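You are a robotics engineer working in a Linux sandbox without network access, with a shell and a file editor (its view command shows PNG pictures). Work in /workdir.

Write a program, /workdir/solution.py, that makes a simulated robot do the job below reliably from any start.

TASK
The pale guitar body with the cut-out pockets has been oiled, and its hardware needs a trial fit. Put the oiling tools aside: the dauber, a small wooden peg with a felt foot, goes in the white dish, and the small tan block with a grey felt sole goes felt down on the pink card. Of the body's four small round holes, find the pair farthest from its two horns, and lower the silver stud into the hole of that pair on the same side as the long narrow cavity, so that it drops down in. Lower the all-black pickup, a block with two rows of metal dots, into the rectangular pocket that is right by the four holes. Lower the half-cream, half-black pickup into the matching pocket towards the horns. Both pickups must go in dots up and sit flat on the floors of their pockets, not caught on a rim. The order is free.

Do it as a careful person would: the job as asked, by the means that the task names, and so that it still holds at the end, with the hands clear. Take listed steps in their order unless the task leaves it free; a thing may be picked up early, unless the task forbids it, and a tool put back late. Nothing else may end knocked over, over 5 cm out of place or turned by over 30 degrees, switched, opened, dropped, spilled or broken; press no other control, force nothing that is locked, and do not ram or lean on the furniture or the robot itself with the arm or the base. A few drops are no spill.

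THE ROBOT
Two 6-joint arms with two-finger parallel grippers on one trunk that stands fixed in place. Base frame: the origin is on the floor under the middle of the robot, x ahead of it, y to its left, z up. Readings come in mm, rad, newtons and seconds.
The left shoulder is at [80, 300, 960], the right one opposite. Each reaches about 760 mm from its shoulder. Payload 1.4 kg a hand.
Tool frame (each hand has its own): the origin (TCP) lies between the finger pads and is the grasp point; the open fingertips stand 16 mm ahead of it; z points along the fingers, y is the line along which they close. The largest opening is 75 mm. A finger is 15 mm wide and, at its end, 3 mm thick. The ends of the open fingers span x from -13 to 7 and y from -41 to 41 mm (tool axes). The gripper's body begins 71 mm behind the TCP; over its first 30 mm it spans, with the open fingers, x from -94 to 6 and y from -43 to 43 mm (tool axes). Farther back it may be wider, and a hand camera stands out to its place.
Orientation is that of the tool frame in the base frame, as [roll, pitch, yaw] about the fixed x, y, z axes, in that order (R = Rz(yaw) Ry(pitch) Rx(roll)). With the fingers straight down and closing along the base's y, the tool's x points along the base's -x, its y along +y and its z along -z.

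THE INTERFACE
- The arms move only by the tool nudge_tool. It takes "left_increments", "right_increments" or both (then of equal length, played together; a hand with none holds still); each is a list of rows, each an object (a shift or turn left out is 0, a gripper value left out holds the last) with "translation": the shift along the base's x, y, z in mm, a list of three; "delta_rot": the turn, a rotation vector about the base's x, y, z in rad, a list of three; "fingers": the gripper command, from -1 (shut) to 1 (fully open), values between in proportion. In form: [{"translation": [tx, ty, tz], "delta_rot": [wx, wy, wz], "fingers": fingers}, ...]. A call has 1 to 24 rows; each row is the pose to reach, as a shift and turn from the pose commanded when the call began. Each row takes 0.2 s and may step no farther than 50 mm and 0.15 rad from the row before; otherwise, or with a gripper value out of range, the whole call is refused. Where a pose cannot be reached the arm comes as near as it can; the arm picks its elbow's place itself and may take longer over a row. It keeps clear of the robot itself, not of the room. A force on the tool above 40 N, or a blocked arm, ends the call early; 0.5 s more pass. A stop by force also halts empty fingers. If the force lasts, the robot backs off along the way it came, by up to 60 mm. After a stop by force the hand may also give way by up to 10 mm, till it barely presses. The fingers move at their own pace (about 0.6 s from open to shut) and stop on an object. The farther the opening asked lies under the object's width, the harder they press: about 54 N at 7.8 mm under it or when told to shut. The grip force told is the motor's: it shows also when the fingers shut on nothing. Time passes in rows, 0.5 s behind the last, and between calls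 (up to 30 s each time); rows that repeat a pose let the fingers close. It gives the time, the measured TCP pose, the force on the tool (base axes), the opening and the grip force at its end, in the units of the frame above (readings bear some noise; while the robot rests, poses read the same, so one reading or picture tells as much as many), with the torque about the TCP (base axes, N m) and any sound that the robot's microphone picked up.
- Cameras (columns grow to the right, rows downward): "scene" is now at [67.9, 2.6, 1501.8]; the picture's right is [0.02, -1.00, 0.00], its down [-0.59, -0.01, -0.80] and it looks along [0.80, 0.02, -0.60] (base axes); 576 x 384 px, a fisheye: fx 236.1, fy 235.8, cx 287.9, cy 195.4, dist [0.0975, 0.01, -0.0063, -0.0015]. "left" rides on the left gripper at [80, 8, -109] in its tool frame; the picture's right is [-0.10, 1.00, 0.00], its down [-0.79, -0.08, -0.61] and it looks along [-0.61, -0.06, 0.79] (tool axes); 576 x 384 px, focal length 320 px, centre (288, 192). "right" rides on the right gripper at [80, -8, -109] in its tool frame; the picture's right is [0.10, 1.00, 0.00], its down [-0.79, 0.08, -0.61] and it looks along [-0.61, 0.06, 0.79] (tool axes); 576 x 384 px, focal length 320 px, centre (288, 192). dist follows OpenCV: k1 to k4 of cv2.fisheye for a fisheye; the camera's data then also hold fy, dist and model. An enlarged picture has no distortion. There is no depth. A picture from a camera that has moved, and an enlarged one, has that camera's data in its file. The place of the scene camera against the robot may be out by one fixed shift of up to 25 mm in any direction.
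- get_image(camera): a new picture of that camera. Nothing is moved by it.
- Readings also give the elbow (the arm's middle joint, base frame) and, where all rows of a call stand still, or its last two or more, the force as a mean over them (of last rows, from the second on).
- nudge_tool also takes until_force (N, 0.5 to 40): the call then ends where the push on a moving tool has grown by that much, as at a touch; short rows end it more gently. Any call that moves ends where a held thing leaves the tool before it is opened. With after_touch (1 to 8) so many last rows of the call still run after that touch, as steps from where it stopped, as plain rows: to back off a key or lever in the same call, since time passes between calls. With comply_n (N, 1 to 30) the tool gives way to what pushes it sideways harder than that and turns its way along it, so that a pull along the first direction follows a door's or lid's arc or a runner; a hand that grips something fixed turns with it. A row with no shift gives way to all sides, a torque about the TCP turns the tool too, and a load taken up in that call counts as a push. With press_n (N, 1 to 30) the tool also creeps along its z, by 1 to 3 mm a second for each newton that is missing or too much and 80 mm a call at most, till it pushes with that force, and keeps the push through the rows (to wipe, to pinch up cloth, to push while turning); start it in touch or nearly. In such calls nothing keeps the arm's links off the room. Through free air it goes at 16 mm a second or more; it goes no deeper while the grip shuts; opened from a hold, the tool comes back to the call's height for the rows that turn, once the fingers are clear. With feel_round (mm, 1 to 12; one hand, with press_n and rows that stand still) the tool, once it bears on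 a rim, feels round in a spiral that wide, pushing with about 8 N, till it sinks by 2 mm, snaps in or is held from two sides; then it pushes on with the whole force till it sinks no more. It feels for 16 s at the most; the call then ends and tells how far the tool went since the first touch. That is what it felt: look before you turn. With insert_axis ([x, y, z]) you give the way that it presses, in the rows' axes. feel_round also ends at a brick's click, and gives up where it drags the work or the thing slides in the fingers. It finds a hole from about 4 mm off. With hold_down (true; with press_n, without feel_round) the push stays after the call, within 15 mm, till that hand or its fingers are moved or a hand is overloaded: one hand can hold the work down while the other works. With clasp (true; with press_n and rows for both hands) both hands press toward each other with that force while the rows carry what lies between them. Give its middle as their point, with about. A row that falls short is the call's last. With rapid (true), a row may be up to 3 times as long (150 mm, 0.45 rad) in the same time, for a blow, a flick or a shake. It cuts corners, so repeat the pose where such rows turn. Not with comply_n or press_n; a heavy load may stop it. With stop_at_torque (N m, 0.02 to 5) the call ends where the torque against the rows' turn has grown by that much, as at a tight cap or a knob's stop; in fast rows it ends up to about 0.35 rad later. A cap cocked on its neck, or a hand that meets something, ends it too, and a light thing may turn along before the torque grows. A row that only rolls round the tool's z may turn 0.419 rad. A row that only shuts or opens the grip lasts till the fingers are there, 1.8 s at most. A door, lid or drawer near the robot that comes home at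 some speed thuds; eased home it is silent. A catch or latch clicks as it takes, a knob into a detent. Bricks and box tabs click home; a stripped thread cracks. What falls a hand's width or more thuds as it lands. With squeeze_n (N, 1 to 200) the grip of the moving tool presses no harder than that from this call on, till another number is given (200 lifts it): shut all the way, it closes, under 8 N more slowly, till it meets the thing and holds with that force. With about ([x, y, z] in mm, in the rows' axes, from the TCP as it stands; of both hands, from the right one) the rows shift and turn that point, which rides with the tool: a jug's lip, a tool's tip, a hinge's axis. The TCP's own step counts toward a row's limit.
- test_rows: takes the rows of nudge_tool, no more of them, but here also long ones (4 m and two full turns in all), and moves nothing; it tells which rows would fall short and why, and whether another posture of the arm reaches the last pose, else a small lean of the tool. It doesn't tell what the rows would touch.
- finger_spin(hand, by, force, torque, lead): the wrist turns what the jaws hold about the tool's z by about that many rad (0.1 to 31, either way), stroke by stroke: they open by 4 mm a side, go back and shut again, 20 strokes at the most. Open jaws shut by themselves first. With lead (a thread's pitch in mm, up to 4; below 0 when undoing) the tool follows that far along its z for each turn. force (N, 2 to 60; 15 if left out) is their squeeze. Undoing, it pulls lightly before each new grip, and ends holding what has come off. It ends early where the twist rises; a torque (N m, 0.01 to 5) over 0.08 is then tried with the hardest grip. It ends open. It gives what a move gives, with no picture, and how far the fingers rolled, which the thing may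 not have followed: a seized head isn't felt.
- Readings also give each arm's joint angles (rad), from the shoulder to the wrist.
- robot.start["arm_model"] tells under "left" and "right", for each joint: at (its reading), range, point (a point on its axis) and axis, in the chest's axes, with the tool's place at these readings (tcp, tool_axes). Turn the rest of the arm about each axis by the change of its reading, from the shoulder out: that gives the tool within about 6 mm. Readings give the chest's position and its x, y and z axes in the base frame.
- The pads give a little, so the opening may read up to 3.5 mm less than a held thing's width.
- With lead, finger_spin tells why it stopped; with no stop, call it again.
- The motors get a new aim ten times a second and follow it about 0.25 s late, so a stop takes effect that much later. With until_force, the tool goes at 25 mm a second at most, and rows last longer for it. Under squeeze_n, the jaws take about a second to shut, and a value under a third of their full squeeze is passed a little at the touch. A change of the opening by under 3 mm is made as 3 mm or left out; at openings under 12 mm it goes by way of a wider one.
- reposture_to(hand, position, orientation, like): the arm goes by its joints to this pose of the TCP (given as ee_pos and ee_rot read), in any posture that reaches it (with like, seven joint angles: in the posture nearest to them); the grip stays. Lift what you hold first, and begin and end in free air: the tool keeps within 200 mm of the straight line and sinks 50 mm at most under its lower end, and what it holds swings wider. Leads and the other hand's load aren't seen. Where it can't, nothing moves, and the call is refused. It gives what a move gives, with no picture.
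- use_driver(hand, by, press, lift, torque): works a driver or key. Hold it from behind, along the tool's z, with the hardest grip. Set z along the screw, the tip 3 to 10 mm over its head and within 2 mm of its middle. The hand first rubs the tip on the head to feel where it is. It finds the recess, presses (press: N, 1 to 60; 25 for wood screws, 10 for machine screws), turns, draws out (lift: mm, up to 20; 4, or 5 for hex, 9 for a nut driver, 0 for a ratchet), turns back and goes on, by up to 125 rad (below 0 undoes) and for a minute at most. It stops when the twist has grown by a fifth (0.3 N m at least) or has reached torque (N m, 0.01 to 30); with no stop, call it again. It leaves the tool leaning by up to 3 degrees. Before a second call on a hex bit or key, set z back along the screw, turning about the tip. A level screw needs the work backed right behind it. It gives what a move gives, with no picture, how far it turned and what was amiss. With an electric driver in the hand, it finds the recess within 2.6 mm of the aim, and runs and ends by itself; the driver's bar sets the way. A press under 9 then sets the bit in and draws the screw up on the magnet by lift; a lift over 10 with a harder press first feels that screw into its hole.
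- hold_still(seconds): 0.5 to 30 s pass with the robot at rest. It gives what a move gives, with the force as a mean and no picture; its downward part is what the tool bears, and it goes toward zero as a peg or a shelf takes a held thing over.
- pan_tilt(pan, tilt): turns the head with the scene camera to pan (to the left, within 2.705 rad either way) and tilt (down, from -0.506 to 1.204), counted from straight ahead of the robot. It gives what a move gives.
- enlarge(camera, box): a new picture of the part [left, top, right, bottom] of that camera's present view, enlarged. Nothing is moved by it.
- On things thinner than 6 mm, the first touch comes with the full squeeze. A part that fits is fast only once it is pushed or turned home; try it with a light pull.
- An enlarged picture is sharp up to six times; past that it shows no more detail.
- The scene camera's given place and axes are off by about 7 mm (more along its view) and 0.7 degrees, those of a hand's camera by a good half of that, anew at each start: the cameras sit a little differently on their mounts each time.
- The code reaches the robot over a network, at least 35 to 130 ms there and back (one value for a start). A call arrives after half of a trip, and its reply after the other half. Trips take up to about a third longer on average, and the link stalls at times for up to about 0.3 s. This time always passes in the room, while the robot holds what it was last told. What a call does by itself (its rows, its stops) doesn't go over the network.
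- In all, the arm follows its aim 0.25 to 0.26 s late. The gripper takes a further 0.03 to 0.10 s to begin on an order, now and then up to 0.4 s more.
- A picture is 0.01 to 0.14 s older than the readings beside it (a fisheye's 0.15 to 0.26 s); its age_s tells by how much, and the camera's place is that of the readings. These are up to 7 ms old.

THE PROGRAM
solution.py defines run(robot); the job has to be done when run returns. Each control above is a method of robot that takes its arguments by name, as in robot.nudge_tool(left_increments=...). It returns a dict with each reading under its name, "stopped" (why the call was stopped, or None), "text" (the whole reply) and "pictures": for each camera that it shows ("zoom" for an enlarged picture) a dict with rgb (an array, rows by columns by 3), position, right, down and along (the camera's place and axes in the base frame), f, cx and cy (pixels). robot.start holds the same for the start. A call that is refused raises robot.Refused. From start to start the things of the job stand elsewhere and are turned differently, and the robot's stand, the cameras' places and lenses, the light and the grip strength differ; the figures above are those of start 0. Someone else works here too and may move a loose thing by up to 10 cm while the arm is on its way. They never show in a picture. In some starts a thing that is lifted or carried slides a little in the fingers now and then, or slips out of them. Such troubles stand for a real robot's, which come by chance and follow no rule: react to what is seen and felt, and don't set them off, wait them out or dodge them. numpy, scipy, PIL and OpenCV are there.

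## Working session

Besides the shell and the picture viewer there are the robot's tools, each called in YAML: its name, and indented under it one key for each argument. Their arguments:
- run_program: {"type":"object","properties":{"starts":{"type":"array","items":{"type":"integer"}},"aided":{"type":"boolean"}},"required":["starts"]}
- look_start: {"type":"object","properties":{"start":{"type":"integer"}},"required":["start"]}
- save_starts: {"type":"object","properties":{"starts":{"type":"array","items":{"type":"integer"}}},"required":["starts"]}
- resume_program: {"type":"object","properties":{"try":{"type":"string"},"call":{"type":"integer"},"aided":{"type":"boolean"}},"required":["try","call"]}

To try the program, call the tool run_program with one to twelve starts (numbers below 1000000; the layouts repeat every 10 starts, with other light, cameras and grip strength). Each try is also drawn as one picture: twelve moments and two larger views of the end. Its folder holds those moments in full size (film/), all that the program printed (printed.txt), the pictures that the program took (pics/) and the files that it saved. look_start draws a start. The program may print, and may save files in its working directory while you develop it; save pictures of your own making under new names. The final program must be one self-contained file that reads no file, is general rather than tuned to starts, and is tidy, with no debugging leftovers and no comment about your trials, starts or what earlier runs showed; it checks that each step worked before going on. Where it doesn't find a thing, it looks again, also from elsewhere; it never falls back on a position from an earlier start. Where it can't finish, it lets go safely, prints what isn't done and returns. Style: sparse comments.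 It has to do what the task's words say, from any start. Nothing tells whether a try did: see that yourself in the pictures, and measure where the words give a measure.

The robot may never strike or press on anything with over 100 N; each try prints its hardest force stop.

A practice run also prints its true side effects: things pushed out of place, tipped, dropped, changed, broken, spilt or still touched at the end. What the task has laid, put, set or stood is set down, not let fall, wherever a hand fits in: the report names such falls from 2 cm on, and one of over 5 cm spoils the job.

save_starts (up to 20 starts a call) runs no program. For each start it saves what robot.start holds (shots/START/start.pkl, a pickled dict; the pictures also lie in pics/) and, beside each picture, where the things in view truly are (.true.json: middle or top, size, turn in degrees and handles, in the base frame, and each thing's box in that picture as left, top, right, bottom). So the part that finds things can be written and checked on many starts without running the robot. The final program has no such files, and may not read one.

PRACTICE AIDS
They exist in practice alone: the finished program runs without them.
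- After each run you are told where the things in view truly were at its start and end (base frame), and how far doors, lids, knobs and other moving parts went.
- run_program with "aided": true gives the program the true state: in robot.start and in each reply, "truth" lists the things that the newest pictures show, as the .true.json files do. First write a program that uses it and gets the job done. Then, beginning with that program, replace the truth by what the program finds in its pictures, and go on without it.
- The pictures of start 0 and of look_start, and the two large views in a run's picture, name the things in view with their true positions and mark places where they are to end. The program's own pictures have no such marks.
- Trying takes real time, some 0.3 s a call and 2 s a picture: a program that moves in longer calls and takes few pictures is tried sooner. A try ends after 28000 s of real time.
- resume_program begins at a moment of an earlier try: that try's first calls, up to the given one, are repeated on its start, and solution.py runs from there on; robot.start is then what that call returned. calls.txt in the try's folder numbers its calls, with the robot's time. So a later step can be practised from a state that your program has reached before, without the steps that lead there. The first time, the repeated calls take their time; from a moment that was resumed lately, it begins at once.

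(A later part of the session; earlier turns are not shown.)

View /workdir/m.png

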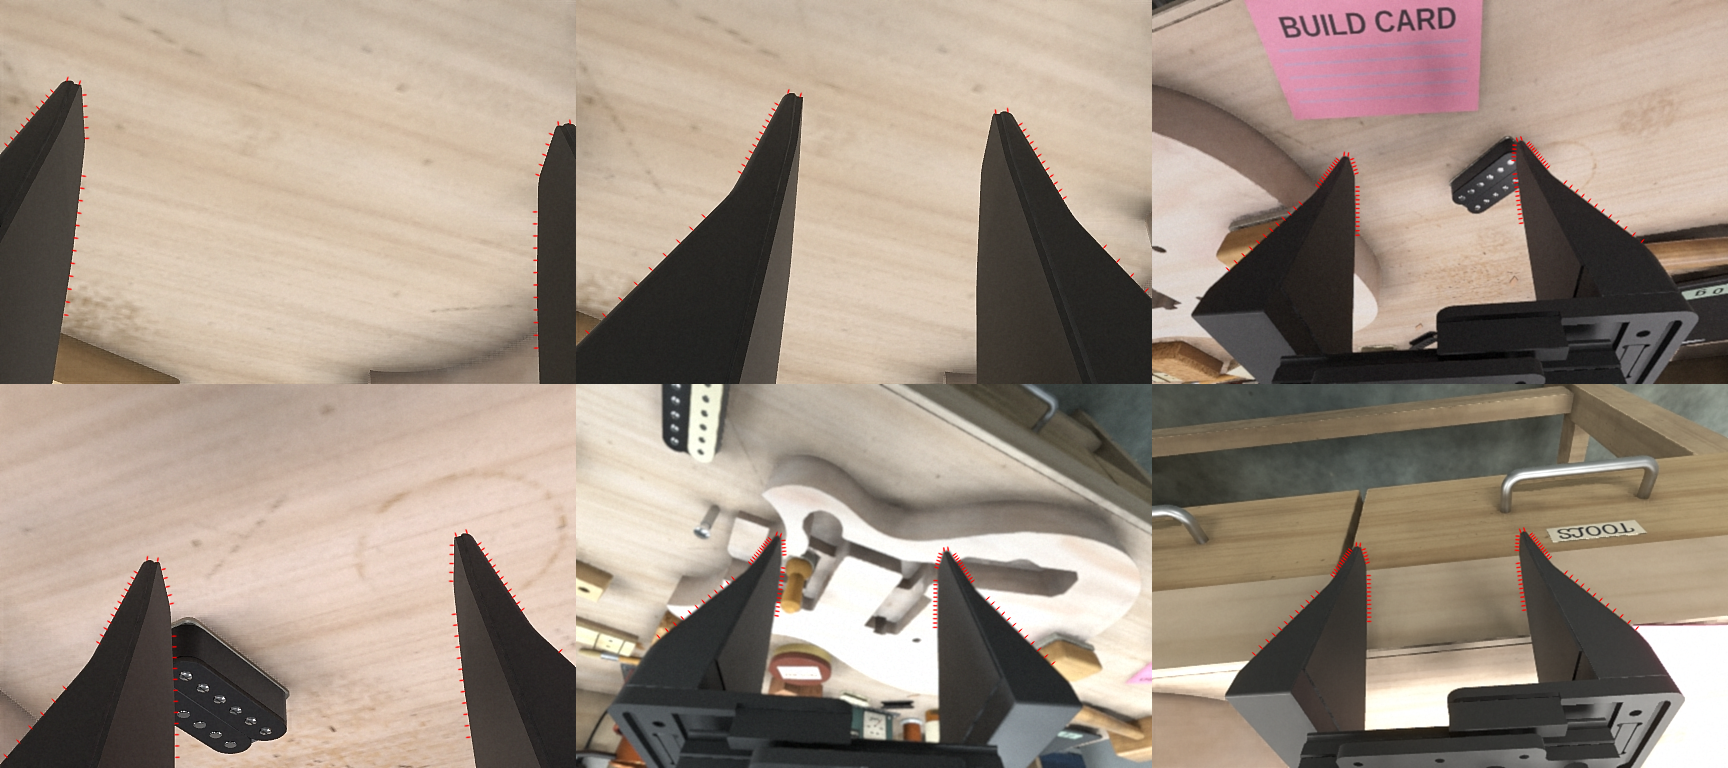

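```bash
cd /workdir; ls; ls dev dev/parts runs shots; cat dev/parts/a_geom.py; cat dev/parts/c_vision.py
```

```text
dev
m.png
m0.png
m1.png
pics
runs
shots
solution.py
start0
dev:
__pycache__
ba0.pkl
ba1.pkl
ba2.pkl
ba_guitar.py
ba_guitar2.py
ex.py
finger_ba.py
kin0.py
mont.py
norm_guitar.py
outline.txt
parts
vis0.py

dev/parts:
a_geom.py
c_vision.py

runs:
002_start0
003_start0
004_start2
004_start6
004_start8
005_start2
005_start6
005_start8
006_start7
006_start8
007_start3

shots:
0
1
10
11
12
13
14
15
16
17
18
19
2
3
4
5
6
7
8
9
"""Trial fit of guitar hardware: clears away the oiling tools, then seats a stud and two pickups."""
import itertools

import cv2
import numpy as np
from scipy.spatial.transform import Rotation

UP = np.array([0.0, 0.0, 1.0])
DEG = np.pi / 180


class Failed(Exception):
    pass


# ---------------------------------------------------------------- geometry (mm, rad, 4 x 4 poses)

def pose(at=(0, 0, 0), rot=None):
    T = np.eye(4)
    T[:3, 3] = at
    if rot is not None:
        T[:3, :3] = turn(rot) if np.ndim(rot) == 1 else rot
    return T


def turn(vector):
    return cv2.Rodrigues(np.asarray(vector, float))[0]


def turn_between(A, B):
    return Rotation.from_matrix(B[:3, :3] @ A[:3, :3].T).as_rotvec()


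def inv(T):
    return pose(-T[:3, :3].T @ T[:3, 3], T[:3, :3].T)


def apply(T, points):
    return np.asarray(points) @ T[:3, :3].T + T[:3, 3]


def nudged(T, twist):
    """T shifted by twist[:3] and turned about its own origin by twist[3:], both in the outer axes."""
    return pose(T[:3, 3] + twist[:3], turn(twist[3:]) @ T[:3, :3])


def twist_between(A, B):
    return np.r_[B[:3, 3] - A[:3, 3], turn_between(A, B)]


def raised(T, height):
    return pose(T[:3, 3] + height * UP, T[:3, :3])


def unit(v):
    return v / np.maximum(np.linalg.norm(v, axis=-1, keepdims=True), 1e-9)


def wrap(angle):
    return (angle + np.pi) % (2 * np.pi) - np.pi


def bearing(v):
    return np.arctan2(v[1], v[0])


def lean_of(T):
    return np.arccos(np.clip(T[2, 2], -1, 1))


def hand_axes(heading, tilt):
    """Tool axes with a level closing line and the fingers tilted from straight down towards the heading."""
    z = np.array([np.sin(tilt) * np.cos(heading), np.sin(tilt) * np.sin(heading), -np.cos(tilt)])
    y = np.array([-np.sin(heading), np.cos(heading), 0.0])
    return np.c_[np.cross(y, z), y, z]


def ring(radius, z, centre=(0, 0), count=24):
    a = np.arange(count) * 2 * np.pi / count
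    return np.c_[centre[0] + radius * np.cos(a), centre[1] + radius * np.sin(a), np.full(count, z)]


def lathe(*profile):
    return np.vstack([ring(radius, z) for radius, z in profile])


def rounded(length, width, radius, z, y=0.0):
    a = np.linspace(0, np.pi / 2, 5)
    corner = np.c_[length / 2 - radius * (1 - np.cos(a)), width / 2 - radius * (1 - np.sin(a))]
    half = np.vstack([corner, corner[::-1] * [-1, 1]])
    return np.c_[np.vstack([half, -half]) + [0, y], np.full(20, z)]


def slab(length, width, radius, low, high, y=0.0):
    return np.vstack([rounded(length, width, radius, z, y) for z in (low, high)])


def box(xs, ys, zs):
    return np.array(list(itertools.product(xs, ys, zs)), float)


def along(line, step):
    """Evenly spaced points of a polyline, with its direction at each."""
    run = np.r_[0, np.cumsum(np.linalg.norm(np.diff(line, axis=0), axis=1))]
    count = max(int(run[-1] / step), 1)
    s = (np.arange(count) + 0.5) * run[-1] / count
    i = np.clip(np.searchsorted(run, s) - 1, 0, len(line) - 2)
    direction = unit(line[i + 1] - line[i])
    return line[i] + direction * (s - run[i])[:, None], direction


def closed(line):
    return np.vstack([line, line[:1]])


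# ---------------------------------------------------------------- pictures and edge fitting

class View:
    """One pinhole picture, prepared for edge search."""

    def __init__(self, picture):
        self.rgb = np.ascontiguousarray(picture["rgb"], np.uint8)
        self.f = float(picture["f"])
        self.centre = np.array([picture["cx"], picture["cy"]]) - 0.5
        self.size = np.array(self.rgb.shape[1::-1])
        u, _, v = np.linalg.svd(np.array([picture["right"], picture["down"], picture["along"]]).T)
        self.told = pose(picture["position"], u @ v)
        lab = cv2.cvtColor(self.rgb.astype(np.float32) / 255, cv2.COLOR_RGB2Lab)
        self.lab = np.dstack([cv2.GaussianBlur(lab[..., 0], (0, 0), 0.8), cv2.GaussianBlur(lab[..., 1:], (0, 0), 1.3)])
        self.hidden = np.zeros(self.rgb.shape[:2], np.uint8)

    def pixels(self, points):
        return self.centre + self.f * points[..., :2] / np.maximum(points[..., 2:], 5.0)

    def rays(self, pixels):
        pixels = np.atleast_2d(pixels)
        return np.c_[(pixels - self.centre) / self.f, np.ones(len(pixels))]

    def inside(self, pixels, margin=4):
        return ((pixels >= margin) & (pixels < self.size - 1 - margin)).all(-1)

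    def sample(self, image, pixels):
        pixels = pixels.astype(np.float32)
        return cv2.remap(image, pixels[..., 0], pixels[..., 1], cv2.INTER_LINEAR, borderMode=cv2.BORDER_REPLICATE)

    def cover(self, solids, margin=3):
        """Mask of convex solids given in the camera's frame."""
        mask = np.zeros(self.rgb.shape[:2], np.uint8)
        for solid in solids:
            solid = solid[solid[:, 2] > 10]
            if len(solid) > 2:
                corners = np.clip(self.pixels(solid), -9999, 9999).round().astype(np.int32)
                cv2.fillConvexPoly(mask, cv2.convexHull(corners), 1)
        return cv2.dilate(mask, np.ones((2 * margin + 1,) * 2, np.uint8))


class Edges:
    """Edge points of a model in one view; the outside lies to the left of each direction in the picture.

    A point's shade is the Lab change expected on the way out, or zero where any change will do.
    """

    def __init__(self, view, T, points, directions, shades, hidden=None):
        seen = apply(T, points)
        pixels = view.pixels(seen)
        keep = view.inside(pixels) & (seen[:, 2] > 20)
        at = pixels[keep].round().astype(int)
        free = view.hidden[at[:, 1], at[:, 0]] == 0
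        keep[keep] = free if hidden is None else free & (hidden[at[:, 1], at[:, 0]] == 0)
        self.view, self.points, self.shades, self.pixels = view, points[keep], shades[keep], pixels[keep]
        ahead = unit(view.pixels(apply(T, self.points + 0.05 * directions[keep])) - self.pixels)
        self.normals = np.c_[ahead[:, 1], -ahead[:, 0]]

    def strength(self, change):
        expected = np.einsum("n...c,nc->n...", change, self.shades)
        free = ~self.shades.any(1)
        expected[free] = np.linalg.norm(change[free] * [1, 1.5, 1.5], axis=-1)
        return expected

    def search(self, reach):
        """Distance along each normal to the likeliest edge, and that edge's contrast."""
        steps = np.arange(-reach - 1, reach + 1.01, 0.5)
        line = self.pixels[:, None] + self.normals[:, None] * steps[:, None]
        side = self.normals[:, None, ::-1] * [1, -1]
        profile = sum(self.view.sample(self.view.lab, line + k * side) for k in (-1.2, 0, 1.2)) / 3
        slope, steps = self.strength(profile[:, 2:] - profile[:, :-2]), steps[2:-2]
        before, here, after = slope[:, :-2], slope[:, 1:-1], slope[:, 2:]
        merit = np.where((here > before) & (here >= after), np.clip(here, 0, 10), 0)
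        merit = merit * np.exp(-0.5 * (steps / reach) ** 2)
        best = np.arange(len(merit)), merit.argmax(1)
        a, b, c = before[best], here[best], after[best]
        offset = np.clip(0.25 * (a - c) / np.minimum(a - 2 * b + c, -1e-6), -0.5, 0.5)
        return steps[best[1]] + offset, np.where(merit[best] > 0, b, 0)

    def best_shift(self, reach, step):
        """The picture shift that lays these edges best on the picture's own, and its mean merit."""
        if len(self.points) < 8:
            return np.zeros(2), 0.0
        smooth = cv2.GaussianBlur(self.view.lab, (0, 0), 0.6 * step)
        grid = np.arange(-(reach // step), reach // step + 1) * step
        shifts = np.array(list(itertools.product(grid, grid)), float)
        spots = self.pixels[:, None] + shifts
        across = 0.5 * step * self.normals[:, None]
        change = self.view.sample(smooth, spots + across) - self.view.sample(smooth, spots - across)
        across = across[..., ::-1] * [1, -1]
        lengthwise = self.view.sample(smooth, spots + across) - self.view.sample(smooth, spots - across)
        slope = self.strength(change)
        merit = slope / (np.abs(slope) + 2 * np.linalg.norm(lengthwise, axis=-1) + 1.5)
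        merit = (merit * self.view.inside(spots) * (self.view.sample(self.view.hidden, spots) == 0)).mean(0)
        return shifts[merit.argmax()], float(merit.max())


def fit(views, models, place, prior, reaches, start=None, shift=None):
    """Finds the parameters x, with the prior N(0, prior), that lay the models' edges on the pictures.

    place(x) gives each model's pose in the camera's frame. shift = (reach, step) first slides the first model over
    the first picture. Returns x, its covariance, and for each model the share and count of edge points found.
    """
    size = len(prior)
    x = np.zeros(size) if start is None else np.array(start, float)
    steps = 1e-3 * np.sqrt(np.diag(prior))
    known = np.linalg.inv(prior)

    def motions(edges, k, here, beside):
        at = edges.view.pixels(apply(here[k], edges.points))
        return np.stack([(edges.view.pixels(apply(T[k], edges.points)) - at) / h for T, h in zip(beside, steps)], -1)

    if shift:
        edges = models[0](views[0], place(x)[0])
        goal = edges.pixels + edges.best_shift(*shift)[0]
        for _ in range(3 if len(goal) else 0):
            here = place(x)
            J = motions(edges, 0, here, [place(x + d) for d in np.diag(steps)]).reshape(-1, size)
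            miss = (goal - views[0].pixels(apply(here[0], edges.points))).ravel()
            weight = 2.0 / len(goal)
            x = x + np.linalg.solve(known + weight * J.T @ J, weight * J.T @ miss - known @ x)
    for reach in reaches:
        here, beside = place(x), [place(x + d) for d in np.diag(steps)]
        A, b, tally = known.copy(), -known @ x, np.zeros((len(models), 2))
        for view, (k, model) in itertools.product(views, enumerate(models)):
            edges = model(view, here[k])
            if len(edges.points) < 3:
                continue
            miss, contrast = edges.search(reach)
            J = np.einsum("nij,ni->nj", motions(edges, k, here, beside), edges.normals)
            trust = (contrast > 0.8) * np.minimum(contrast / 4, 1) / (1 + (3 * miss / reach) ** 2) ** 2
            # Neighbouring points share their errors, so many of them count no more than a few dozen.
            weight = trust / (0.15 * reach ** 2) * min(1, 60 / len(miss))
            A += J.T @ (J * weight[:, None])
            b += J.T @ (weight * miss)
            tally[k] += ((contrast > 0.8) & (np.abs(miss) < max(1.3, view.f / 800))).sum(), len(miss)
        x = x + np.linalg.solve(A, b)
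    return x, np.linalg.inv(A), [(hits / max(count, 1), int(hits)) for hits, count in tally]


class Shape:
    """A thing as convex solids, each with the shade of its outline, and marks that show from above."""

    def __init__(self, solids, marks=()):
        self.solids = [solid for solid, _ in solids]
        self.shades = [shade for _, shade in solids]
        self.marks = marks
        self.points = np.vstack(self.solids)

    def outline(self, view, T):
        hulls = []
        for solid in self.solids:
            pixels = view.pixels(apply(T, solid)).astype(np.float32)
            order = cv2.convexHull(pixels, clockwise=False, returnPoints=False)[:, 0]
            hulls.append((solid[order], pixels[order]))
        spacing = max(0.5, 3.0 * T[2, 3] / view.f)
        found = []
        for k, ((corners, _), shade) in enumerate(zip(hulls, self.shades)):
            if shade is None:
                continue
            points, directions = along(closed(corners), spacing)
            pixels = view.pixels(apply(T, points))
            keep = np.ones(len(points), bool)
            for _, other in hulls[:k] + hulls[k + 1:]:
                sides = unit(np.roll(other, -1, 0) - other)
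                offset = pixels[:, None] - other
                keep &= (sides[:, 0] * offset[..., 1] - sides[:, 1] * offset[..., 0]).min(1) < 0.3
            found.append((points[keep], directions[keep], np.tile(shade, (keep.sum(), 1))))
        eye = inv(T)[:3, 3]
        for line, shade in self.marks:
            if unit(eye - line[0])[2] > 0.25:
                points, directions = along(closed(line[::-1]), spacing)
                found.append((points, directions, np.tile(shade, (len(points), 1))))
        return [np.vstack(column).astype(float) for column in zip(*found)]
```

```bash
cd /workdir; cat dev/kin0.py dev/ex.py dev/vis0.py dev/mont.py; cat solution.py
```

```text
import numpy as np, pickle
from scipy.spatial.transform import Rotation as Rot
st=pickle.load(open('/workdir/shots/0/start.pkl','rb'))
AM=st['arm_model']
def rotm(a,t):
    a=np.asarray(a,float); a=a/np.linalg.norm(a)
    K=np.array([[0,-a[2],a[1]],[a[2],0,-a[0]],[-a[1],a[0],0]])
    return np.eye(3)+np.sin(t)*K+(1-np.cos(t))*K@K
class Kin:
    def __init__(s,m):
        idx=[0,1,3,4,5,6]
        s.at=np.array(m['at'])[idx]; s.rng=np.array(m['range'])[idx]
        s.pt=np.array(m['point'])[idx]+[0,0,960]; s.ax=np.array(m['axis'])[idx]
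        s.tcp=np.array(m['tcp'])+[0,0,960]; s.R=np.array(m['tool_axes']).T
    def fk(s,q,jac=False):
        R=np.eye(3);t=np.zeros(3);A=[];P=[]
        for i in range(6):
            A.append(R@s.ax[i]);P.append(R@s.pt[i]+t)
            r=rotm(s.ax[i],q[i]-s.at[i])
            t=t+R@(s.pt[i]-r@s.pt[i]);R=R@r
        p=R@s.tcp+t;Rt=R@s.R
        if not jac: return p,Rt
        A=np.array(A);P=np.array(P)
        return p,Rt,np.vstack([np.cross(A,p-P).T,A.T*200])
    def ik(s,p,R,q0):
        q=np.array(q0,float)
        lo=s.rng[:,0].copy();hi=s.rng[:,1].copy();lo[2]=0.26
        for it in range(60):
            pp,RR,J=s.fk(q,True)
            e=np.r_[p-pp,200*Rot.from_matrix(R@RR.T).as_rotvec()]
            if np.linalg.norm(e)<0.2: return q,True
            dq=np.linalg.solve(J.T@J+25*np.eye(6),J.T@e)
            dq*=min(1,0.4/np.abs(dq).max())
            q=np.clip(q+dq,lo,hi)
        return q,False
def ori(psi,th):
    psi=np.radians(psi);th=np.radians(th)
    z=np.array([np.sin(th)*np.cos(psi),np.sin(th)*np.sin(psi),-np.cos(th)])
    y=np.array([-np.sin(psi),np.cos(psi),0])
    return np.c_[np.cross(y,z),y,z]
if __name__=='__main__':
    K=Kin(AM['right'])
    for z in (950,):
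      print('z',z,'rows delta, cols theta')
      ths=[-40,-30,-20,-10,0,10,20,30,35,40,45,50,55]
      print('     ',' '.join('%4d'%t for t in ths))
      for d in (0,15,30,45,60,75,90,105,120):
        row=[]
        for th in ths:
            best=0;q=K.at.copy();q[5]=-np.radians(d)*0
            for r in range(300,760,5):
                q2,ok=K.ik(np.array([60+r,-300,z]),ori(d,th),q)
                if ok: best=r;q=q2
                elif best: break
            row.append(best)
        print('%4d '%d,' '.join('%4d'%t for t in row))
import numpy as np, pickle, time
from scipy.spatial.transform import Rotation as Rot
from kin0 import Kin, ori, rotm
class Ex:
    def __init__(s,robot):
        s.r=robot; s.log=[]; s.last=robot.start
        am=robot.start.get('arm_model') or pickle.load(open('/workdir/shots/0/start.pkl','rb'))['arm_model']
        s.K={h:Kin(am[h]) for h in ('left','right')}
        s.cmd={h:s.pose(h) for h in s.K}
    def pose(s,h):
        return np.array(s.last[h+'_ee_pos']),Rot.from_euler('xyz',s.last[h+'_ee_rot']).as_matrix()
    def q(s,h): return np.array(s.last[h+'_joint angles'])[[0,1,3,4,5,6]]
    def call(s,name,tag='',**k):
        r=getattr(s.r,name)(**k)
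        if 'left_ee_pos' in r: s.last=r
        s.log.append(dict(name=name,tag=tag,k=k,r=r,state=s.last,cmd=dict(s.cmd)))
        return r
    def rows(s,h,poses,fingers=None,tag='',**k):
        for i in range(0,len(poses),24):
            p0,R0=s.cmd[h]; rows=[]
            for p,R in poses[i:i+24]:
                row={'translation':list(map(float,p-p0)),'delta_rot':list(map(float,Rot.from_matrix(R@R0.T).as_rotvec()))}
                if fingers is not None: row['fingers']=fingers
                rows.append(row)
            s.cmd[h]=poses[i:i+24][-1]
            r=s.call('nudge_tool',tag,**{h+'_increments':rows},**k)
            for l in r['text'].split('\n'):
                if 'reach' in l or 'stop' in l: print('!!',l)
        return r
    def joint(s,h,p,R,fingers=None):
        K=s.K[h]; q0,ok=K.ik(*s.cmd[h],s.q(h)); q1,ok=K.ik(np.array(p,float),R,q0)
        if not ok: print('IK fail',p)
        n=1
        while True:
            ps=[K.fk(q0+(q1-q0)*t) for t in np.linspace(0,1,n+1)]
            if all(np.linalg.norm(a[0]-b[0])<35 and Rot.from_matrix(a[1]@b[1].T).magnitude()<0.12 for a,b in zip(ps,ps[1:])): break
            n+=1
        return s.rows(h,ps[1:],fingers)
    def line(s,h,p,R=None,step=25,fingers=None,**k):
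        p0,R0=s.cmd[h]; R=R0 if R is None else R; p=np.array(p,float)
        w=Rot.from_matrix(R@R0.T).as_rotvec()
        n=int(max(np.linalg.norm(p-p0)/step,np.linalg.norm(w)/0.1))+1
        return s.rows(h,[(p0+(p-p0)*i/n,Rot.from_rotvec(w*i/n).as_matrix()@R0) for i in range(1,n+1)],fingers,**k)
    def show(s,h,tag=''):
        p,R=s.pose(h);pc,Rc=s.cmd[h]
        print(tag,h,'t',s.last['time_s'],'p',p,'err',np.round(p-pc,1),'rot',np.round(np.degrees(Rot.from_matrix(R@Rc.T).as_rotvec()),2),'F',s.last[h+'_contact_force'],'q',s.q(h),'gap',s.last[h+'_finger_gap'],s.last['stopped'])
    def pic(s,cam,box=None,tag=''):
        if box is None: return s.call('get_image',tag,camera=cam)['pictures'][cam]
        return s.call('enlarge',tag,camera=cam,box=[int(b) for b in box])['pictures']['zoom']
    def park(s):
        for h,sg in (('left',1),('right',-1)):
            s.line(h,s.cmd[h][0]+[-15,0,110])
            s.joint(h,[300,sg*560,1100],ori(sg*48,35))
    def save(s): pickle.dump(s.log,open('log.pkl','wb'))
import numpy as np, cv2, pickle
from scipy.spatial.transform import Rotation as Rot
def camR(pic):
    R=np.array([pic['right'],pic['down'],pic['along']]).T
    U,_,V=np.linalg.svd(R); return U@V
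def proj(pic,P,R=None,t=None):
    R=camR(pic) if R is None else R; t=pic['position'] if t is None else t
    c=(np.atleast_2d(P)-t)@R
    if 'dist' in pic:
        r=np.hypot(c[:,0],c[:,1])+1e-9; a=np.arctan2(r,c[:,2]); k=pic['dist']
        td=a*(1+k[0]*a**2+k[1]*a**4+k[2]*a**6+k[3]*a**8)
        return np.c_[pic['cx']+pic['f']*td*c[:,0]/r,pic['cy']+pic['fy']*td*c[:,1]/r]-0.5
    return np.c_[pic['cx']+pic['f']*c[:,0]/c[:,2],pic['cy']+pic['f']*c[:,1]/c[:,2]]-0.5
def unproj(pic,uv,z,R=None,t=None):
    R=camR(pic) if R is None else R; t=pic['position'] if t is None else t
    uv=np.atleast_2d(uv)+0.5
    d=np.c_[(uv[:,0]-pic['cx'])/pic['f'],(uv[:,1]-pic['cy'])/pic['f'],np.ones(len(uv))]@R.T
    return t+d*((z-t[2])/d[:,2])[:,None]
def rect(pic,x0,x1,y0,y1,z,s,R=None,t=None):
    xs=np.arange(x1,x0,-s);ys=np.arange(y1,y0,-s)
    X,Y=np.meshgrid(xs,ys,indexing='ij')
    uv=proj(pic,np.c_[X.ravel(),Y.ravel(),np.full(X.size,z)],R,t).reshape(*X.shape,2).astype(np.float32)
    return cv2.remap(pic['rgb'],uv[...,0],uv[...,1],cv2.INTER_CUBIC)
def pics(run):
    L=pickle.load(open('/workdir/runs/%s/log.pkl'%run,'rb'));out=[]
    for l in L:
        for n,p in l['r'].get('pictures',{}).items():
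            p=dict(p);p['cam']=l['k']['camera'];p['state']=l['state'];p['tag']=l['tag'];out.append(p)
    return out
import sys,cv2,numpy as np
def mont(files,out,cols=3,h=None):
    ims=[cv2.imread(f) if isinstance(f,str) else f for f in files]
    if h: ims=[cv2.resize(i,None,fx=h/i.shape[0],fy=h/i.shape[0],interpolation=cv2.INTER_AREA) for i in ims]
    H=max(i.shape[0] for i in ims);W=max(i.shape[1] for i in ims)
    rows=(len(ims)+cols-1)//cols
    M=np.zeros((rows*H,min(cols,len(ims))*W,3),np.uint8)
    for k,i in enumerate(ims):
        M[k//cols*H:k//cols*H+i.shape[0],k%cols*W:k%cols*W+i.shape[1]]=i
        if isinstance(files[k],str): cv2.putText(M,files[k].split('/')[-1][:-4],(k%cols*W+4,k//cols*H+14),0,0.45,(0,255,255),1)
    cv2.imwrite(out,M)
if __name__=='__main__':
    mont(sys.argv[3:],sys.argv[1],int(sys.argv[2]))
import sys; sys.path.insert(0,'/workdir/dev')
from ex import *
np.set_printoptions(precision=1,suppress=True,linewidth=200)
def run(robot):
    e=Ex(robot)
    e.park()
    h='right';K=e.K[h]
    def exact(p,R,q):
        for it in range(8):
            pp,RR,J=K.fk(q,True); q=q+np.linalg.solve(J,np.r_[p-pp,200*Rot.from_matrix(R@RR.T).as_rotvec()])
        return q
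    e.joint(h,[560,20,1030],ori(32,46))
    qc=exact(*e.cmd[h],e.q(h)); q0=exact(*e.pose(h),qc); p0=e.pose(h)[0]
    def show(tag):
        q=exact(*e.pose(h),qc)
        print(tag,'cmd',(qc-q0)*1e3,'q',(q-q0)*1e3,'p',e.pose(h)[0]-p0,'F',e.last[h+'_contact_force'])
    for i in range(8): e.rows(h,[K.fk(qc)]); show('hold')
    for i in range(3): e.call('hold_still',seconds=1.0); show('still')
    for j,st,n in ((1,.004,8),(0,.001,10),(4,.002,8),(3,.003,8),(2,.005,8)):
        for d in [1]*n+[-1]*n:
            qc=qc.copy();qc[j]+=d*st; e.rows(h,[K.fk(qc)]); show('J%d'%(j+1))
    e.save()
```

```bash
cd /workdir; cat dev/ba_guitar.py dev/finger_ba.py; head -c 600 dev/outline.txt; cat start0/pics/000_scene.json; ls start0 start0/pics shots/0 shots/0/pics
```

```text
from vis0 import *
import sys
from scipy.interpolate import CubicSpline
def px(l): 
    a=np.array(l,float); return np.c_[175-a[:,1]*.25,230-a[:,0]*.25]
def spl(l):
    a=px(l); s=np.r_[0,np.cumsum(np.linalg.norm(np.diff(a,axis=0),axis=1))]
    return CubicSpline(s,a)(np.linspace(0,s[-1],int(s[-1]/2)))
parts=[spl([(1630,555),(1636,500),(1652,440),(1690,385),(1745,340),(1800,316),(1830,310)]),
spl([(1830,310),(1818,268),(1785,232),(1730,206),(1670,197),(1600,205),(1520,232),(1440,267),(1360,295),(1290,308),(1230,307),(1160,292),(1080,255),(1000,208),(920,160),(820,108),(720,63),(620,28),(530,5),(440,-5),(350,3),(280,27),(200,72),(130,130),(85,200),(55,290),(38,390),(31,490),(34,630),(40,780),(46,925),(60,1020),(85,1110),(125,1190),(190,1270),(270,1330),(370,1367),(480,1379),(600,1366),(720,1325),(830,1265),(930,1200),(1010,1142),(1080,1105),(1150,1089),(1220,1095),(1290,1120),(1360,1146),(1425,1156),(1490,1147),(1545,1112),(1576,1064)]),
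spl([(1576,1064),(1530,1035),(1495,1000),(1472,955),(1467,905),(1482,860),(1510,830),(1528,822)]),
px([(1445,829),(1437,856),(1400,861),(1392,900),(1393,940),(1410,970),(1432,992),(1440,1030),(1430,1065),(1405,1088),(1375,1093),(1340,1082),(1315,1055),(1307,1025),(1296,1016),(1065,1014),(945,1060),(910,1083),(888,1128),(750,1170),(725,1200),(692,1212),(630,1205),(500,1242),(455,1212),(430,1135),(437,1117),(455,1097),(903,955),(908,930),(897,882),(860,872),(846,858),(836,568),(848,554),(888,554),(889,533),(900,524),(942,524),(951,533),(952,557),(1000,557),(1011,567),(1024,930),(1038,944),(1247,944),(1257,935),(1260,850),(1253,570),(1265,556),(1303,555),(1305,528),(1315,520),(1360,520),(1369,528),(1369,553),(1418,553),(1428,565),(1430,601),(1630,601)])]
C=np.vstack(parts)
H=px([(584,888),(573,548),(767,869),(731,562)])
sc=435/450.; off=np.array([-47,84])-H[0]*sc
C=C*sc+off;H=H*sc+off
def resample(C,step):
    C=np.vstack([C,C[:1]]); s=np.r_[0,np.cumsum(np.linalg.norm(np.diff(C,axis=0),axis=1))]
    t=np.linspace(0,s[-1],int(s[-1]/step),endpoint=False)
    return np.c_[np.interp(t,s,C[:,0]),np.interp(t,s,C[:,1])]
def normals(C):
    T=np.roll(C,-1,0)-np.roll(C,1,0);T/=np.linalg.norm(T,axis=1)[:,None]
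    return np.c_[-T[:,1],T[:,0]]
def build(C,H,r):
    a=np.linspace(0,2*np.pi,16,endpoint=False);c=np.c_[np.cos(a),np.sin(a)]
    P=np.vstack([C]+[h+rr*c for h,rr in zip(H,r)]);N=np.vstack([normals(C)]+[c]*4)
    return np.c_[P,np.zeros(len(P))],np.c_[N,np.zeros(len(N))]
def prep(p):
    g=cv2.cvtColor(p['rgb'],cv2.COLOR_RGB2GRAY).astype(np.float32)
    p['g']=cv2.GaussianBlur(g,(0,0),0.8)
    lab=p['rgb'].astype(np.float32)
    dark=(cv2.GaussianBlur(g,(0,0),1.5)<60).astype(np.uint8)
    dark=cv2.morphologyEx(dark,cv2.MORPH_OPEN,np.ones((15,15)))
    orange=((lab[...,0]-lab[...,2])/(lab[...,0]+20)>0.42).astype(np.uint8)
    p['bad']=cv2.dilate(dark|cv2.morphologyEx(orange,cv2.MORPH_OPEN,np.ones((5,5))),np.ones((11,11)))
def lines(p,P,N,R,t):
    uv=proj(p,P,R,t);T=np.cross(N,[0,0,1.])
    d=proj(p,P+0.1*T,R,t)-uv;d/=np.linalg.norm(d,axis=1)[:,None]
    n=np.c_[-d[:,1],d[:,0]];k=((proj(p,P+0.1*N,R,t)-uv)*n).sum(1)*10
    n*=np.sign(k)[:,None]
    h,w=p['g'].shape
    ok=(uv[:,0]>4)&(uv[:,0]<w-5)&(uv[:,1]>4)&(uv[:,1]<h-5)&(((P-t)@R[:,2])>20)
    ok[ok]=p['bad'][uv[ok,1].astype(int),uv[ok,0].astype(int)]==0
    return uv,n,np.abs(k),ok
def search(p,uv,n,rng):
    s=np.arange(-rng-1,rng+1.01,0.5);d=np.c_[-n[:,1],n[:,0]]
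    pr=0
    for a in (-1,0,1):
        X=(uv[:,None]+n[:,None]*s[None,:,None]+d[:,None]*a).astype(np.float32)
        pr=pr+cv2.remap(p['g'],X[...,0],X[...,1],cv2.INTER_CUBIC,borderMode=cv2.BORDER_REPLICATE)/3
    g=pr[:,2:]-pr[:,:-2];s=s[1:-1]
    pk=(g[:,1:-1]>=g[:,2:])&(g[:,1:-1]>g[:,:-2])
    i=np.argmax(np.where(pk,np.minimum(g[:,1:-1],25)*np.exp(-.5*(s[1:-1]/rng)**2),-1),1)+1;j=np.arange(len(i))
    a,b,c=g[j,i-1],g[j,i],g[j,i+1]
    return s[i]+0.25*(a-c)/np.minimum(a-2*b+c,-1e-6),np.where(pk[j,i-1],b,0)
def jac(p,P,n,R,t):
    J=[];uv=proj(p,P,R,t)
    for k in range(6):
        d=np.zeros(6);d[k]=1e-3
        J.append(((proj(p,P,Rot.from_rotvec(d[3:]/200).as_matrix()@R,t+d[:3])-uv)*n).sum(1)/1e-3)
    return np.array(J).T
def fit(sh,P,N,rngs):
    for rng in rngs:
        A=np.eye(6)*1e-3;b=np.zeros(6)
        for p in sh['p']:
            uv,n,k,ok=lines(p,P,N,sh['R'],sh['t'])
            if ok.sum()<5: continue
            r,g=search(p,uv[ok],n[ok],rng);J=jac(p,P[ok],n[ok],sh['R'],sh['t'])
            w=(g>2.5)*np.minimum(g/10,1)/(1+(r/(rng/4))**2)
            A+=J.T@(J*w[:,None]);b+=J.T@(w*r)
        d=np.linalg.solve(A,b);sh['t']=sh['t']+d[:3];sh['R']=Rot.from_rotvec(d[3:]/200).as_matrix()@sh['R']
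def coarse(sh,P,N):
    p=sh['p'][0];g=cv2.GaussianBlur(p['g'],(0,0),2);gx=cv2.Sobel(g,5,1,0)/8;gy=cv2.Sobel(g,5,0,1)/8
    m=np.hypot(gx,gy)+2;gx=gx/m*(p['bad']==0);gy=gy/m*(p['bad']==0);best=(-1,)
    pad=200;gx=np.pad(gx,pad);gy=np.pad(gy,pad)
    S=np.arange(-60,61,3);SX,SY=[a.ravel() for a in np.meshgrid(S,S)]
    for roll in np.radians(np.arange(-8,8.1,2)):
      for dz in (-12,0,12):
        R=sh['R']@Rot.from_rotvec([0,0,roll]).as_matrix();t=sh['t']+[0,0,dz]
        uv,n,k,ok=lines(p,P[::3],N[::3],R,t);ok=(np.abs(uv-[288,192])<[380,280]).all(1)
        u=uv[ok].round().astype(int)+pad;n=n[ok]
        s=(gx[u[:,1,None]+SY,u[:,0,None]+SX]*n[:,:1]+gy[u[:,1,None]+SY,u[:,0,None]+SX]*n[:,1:]).sum(0)
        i=s.argmax()
        if s[i]>best[0]: best=(s[i],R,t,SX[i],SY[i],uv[ok],P[::3][ok])
    _,R,t,sx,sy,uv,PP=best
    K=np.array([[p['f'],0,p['cx']-.5],[0,p['f'],p['cy']-.5],[0,0,1]])
    _,rv,tv=cv2.solvePnP(PP,uv+[sx,sy],K,None,cv2.Rodrigues(R.T)[0],(-R.T@t).reshape(3,1),True)
    sh['R']=cv2.Rodrigues(rv)[0].T;sh['t']=-sh['R']@tv.ravel()
def shots(run,g):
    out=[]
    for p in pics(run):
        if 'dist' in p: continue
        prep(p)
        if out and out[-1]['cam']==p['cam'] and np.linalg.norm(out[-1]['p'][0]['position']-p['position'])<0.5: out[-1]['p'].append(p)
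        else: out.append(dict(cam=p['cam'],p=[p],R=camR(p),t=p['position']-[g[0],g[1],942],g=np.array([g[0],g[1],942.]),run=run))
    return out
def draw(p,P,N,R,t):
    im=p['rgb'][...,::-1].copy();uv,n,k,ok=lines(p,P,N,R,t)
    for u in uv[ok]: cv2.circle(im,(int(u[0]*16),int(u[1]*16)),8,(0,0,255),-1,cv2.LINE_AA,4)
    return im
if __name__=='__main__':
    C=resample(C,1.5);r=np.full(4,5.2)
    S=shots('005_start8',(569,-6))+shots('005_start2',(569,-56))+shots('005_start6',(619,-106))+shots('003_start0',(619,-56))
    P,N=build(C,H,r)
    for sh in S: coarse(sh,P,N);fit(sh,P,N,[12,12,10,8,8,6,6,4,4,3])
    from mont import mont
    mont([draw(sh['p'][0],P,N,sh['R'],sh['t']) for sh in S],'../m.png',5,h=240)
    pickle.dump((S,C,H,r),open('ba0.pkl','wb'))
exec(open('parts/a_geom.py').read());exec(open('parts/c_vision.py').read())
from vis0 import pics
import pickle
from mont import mont
np.set_printoptions(precision=2,suppress=True,linewidth=200)
data={}
def add(key,p,st,h):
    T=pose(st[h+'_ee_pos'],Rotation.from_euler('xyz',st[h+'_ee_rot']).as_matrix());v=View(p)
    data.setdefault(key,dict(C0=inv(T)@v.told,v=[],x=np.zeros(6)))['v'].append((v,st[h+'_finger_gap']))
for run in ('006_start8','006_start7','005_start2','005_start6','003_start0'):
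    for p in pics(run):
        if p['cam']!='scene' and (p['tag']=='fing' or (run[:3]!='006' and len(data.get((run,p['cam']),{'v':[]})['v'])<2)): add((run,p['cam']),p,p['state'],p['cam'])
for s in range(20):
    st=pickle.load(open(f'../shots/{s}/start.pkl','rb'))
    if s not in (0,2,6,7,8):
        for h in ('left','right'): add((s,h),st['pictures'][h],st,h)
V=np.array([[6.5,22,-55],[6.5,7,-8],[6.5,3,15.5],[6.5,0,16],[-5.5,0,16],[-35,0,-18.]])
V0=V.copy()
def lines(V,gap):
    P=[];D=[];W=[]
    for s in (1,-1):
        L=V*[1,s,1]+[0,s*gap/2,0]
        for i in range(5):
            if i>=3 and gap<45: continue
            n=(12,12,2,5,12)[i];t=np.linspace(.15,.85,n)[:,None]
            P.append(L[i]*(1-t)+L[i+1]*t);D.append(np.tile(unit(L[i+1]-L[i])*-s,(n,1)))
    return np.vstack(P),np.vstack(D)
def model(gap):
    P,D=lines(V,gap);return lambda v,T:Edges(v,T,P,D,np.tile([1.,0,0],(len(P),1)))
prior=np.diag(np.r_[np.full(3,5.)**2,np.full(3,.5*DEG)**2])
for k,d in data.items():
    v,gap=d['v'][0]
    d['x'],_,q=fit([v],[model(gap)],lambda x:[inv(nudged(d['C0'],x))],prior,[20,20,14,10,8,6,4],shift=(20,2))
for it in range(16):
    keys=list(data);n=18+6*len(keys);A=np.zeros((n,n));b=np.zeros(n);reach=[8,8,6,6,4,4,4,3,3,3,2,2,2,2,2,2][it];rs=[]
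    A[:18,:18]+=np.eye(18)*.01;b[:18]-=.01*(V-V0).ravel()
    for j in (10,13,16): A[j,j]+=100;b[j]-=100*V.ravel()[j]
    for ki,k in enumerate(keys):
        d=data[k];sl=slice(18+6*ki,24+6*ki);A[sl,sl]+=np.linalg.inv(prior);b[sl]-=np.linalg.inv(prior)@d['x']
        for v,gap in d['v']:
            P,D=lines(V,gap);T=inv(nudged(d['C0'],d['x']));ok=v.inside(v.pixels(apply(T,P)))
            e=model(gap)(v,T);miss,c=e.search(reach*(1 if v.f<400 else 1.5));J=np.zeros((len(miss),n))
            for j in range(18):
                V2=V.copy();V2.ravel()[j]+=.01;J[:,j]=((v.pixels(apply(T,lines(V2,gap)[0][ok]))-e.pixels)*e.normals).sum(1)/.01
            for j in range(6):
                x=d['x'].copy();x[j]+=1e-4;J[:,18+6*ki+j]=((v.pixels(apply(inv(nudged(d['C0'],x)),P[ok]))-e.pixels)*e.normals).sum(1)/1e-4
            w=(c>1.5)/(1+(3*miss/reach)**2)/.5;A+=J.T@(J*w[:,None]);b+=J.T@(w*miss);rs+=list(miss[c>1.5])
    dx=np.linalg.solve(A,b);V=V+dx[:18].reshape(6,3)
    for ki,k in enumerate(keys): data[k]['x']=data[k]['x']+dx[18+6*ki:24+6*ki]
print(np.median(np.abs(rs)),np.percentile(np.abs(rs),90));print(V)
X=np.array([np.r_[data[k]['C0'][:3,:3].T@data[k]['x'][:3],data[k]['C0'][:3,:3].T@data[k]['x'][3:]/DEG] for k in keys]);print(X.mean(0),X.std(0),np.abs(X).max(0))
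ims=[]
for k,i in ((keys[0],1),(keys[0],5),(keys[1],0),(keys[3],3),(keys[4],0),(keys[14],0)):
    d=data[k];v,gap=d['v'][i];e=model(gap)(v,inv(nudged(d['C0'],d['x'])));im=v.rgb[...,::-1].copy()
    for u,nn in zip(e.pixels,e.normals): cv2.line(im,tuple((u*16).astype(int)),tuple(((u+4*nn)*16).astype(int)),(0,0,255),1,cv2.LINE_AA,4)
    ims.append(im)
mont(ims,'../m.png',3)
1004 -2159 1043 -2138 1079 -2111 1100 -2090 1136 -2043 1157 -2003 1179 -1948 1193 -1890 1203 -1816 1204 -1741
1198 -1667 1187 -1608 1156 -1493 1098 -1340 1001 -1122 980 -1066 959 -995 939 -893 931 -803 932 -744 942 -655
967 -554 998 -470 1029 -402 1086 -297 1231 -54 1319 102 1394 248 1438 342 1503 509 1540 622 1584 780 1609 882
1632 1014 1644 1117 1646 1207 1639 1311 1623 1399 1595 1499 1543 1623 1485 1727 1395 1846 1333 1910 1287 1948
1226 1991 1161 2028 1107 2054 1010 2090 909 2119 763 2146 644 2159 510 2168 331 2171 123 2167 94 2173 33 2171
-21 2144 -81 2134 -105 2152 -120 2152 -134 2146 -1{"position": [67.9, 2.6, 1501.8], "right": [0.0226, -0.9997, 0.0], "down": [-0.595, -0.0134, -0.8036], "along": [0.8034, 0.0182, -0.5951], "f": 236.1, "cx": 287.9, "cy": 195.4, "fy": 235.8, "dist": [0.0975, 0.01, -0.0063, -0.0015], "model": "fisheye", "age_s": 0.174}shots/0:
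pics
start.pkl

shots/0/pics:
000_left.json
000_left.png
000_left.true.json
000_right.json
000_right.png
000_right.true.json
000_scene.json
000_scene.png
000_scene.true.json

start0:
pics

start0/pics:
000_left.json
000_left.png
000_right.json
000_right.png
000_scene.json
000_scene.png
```

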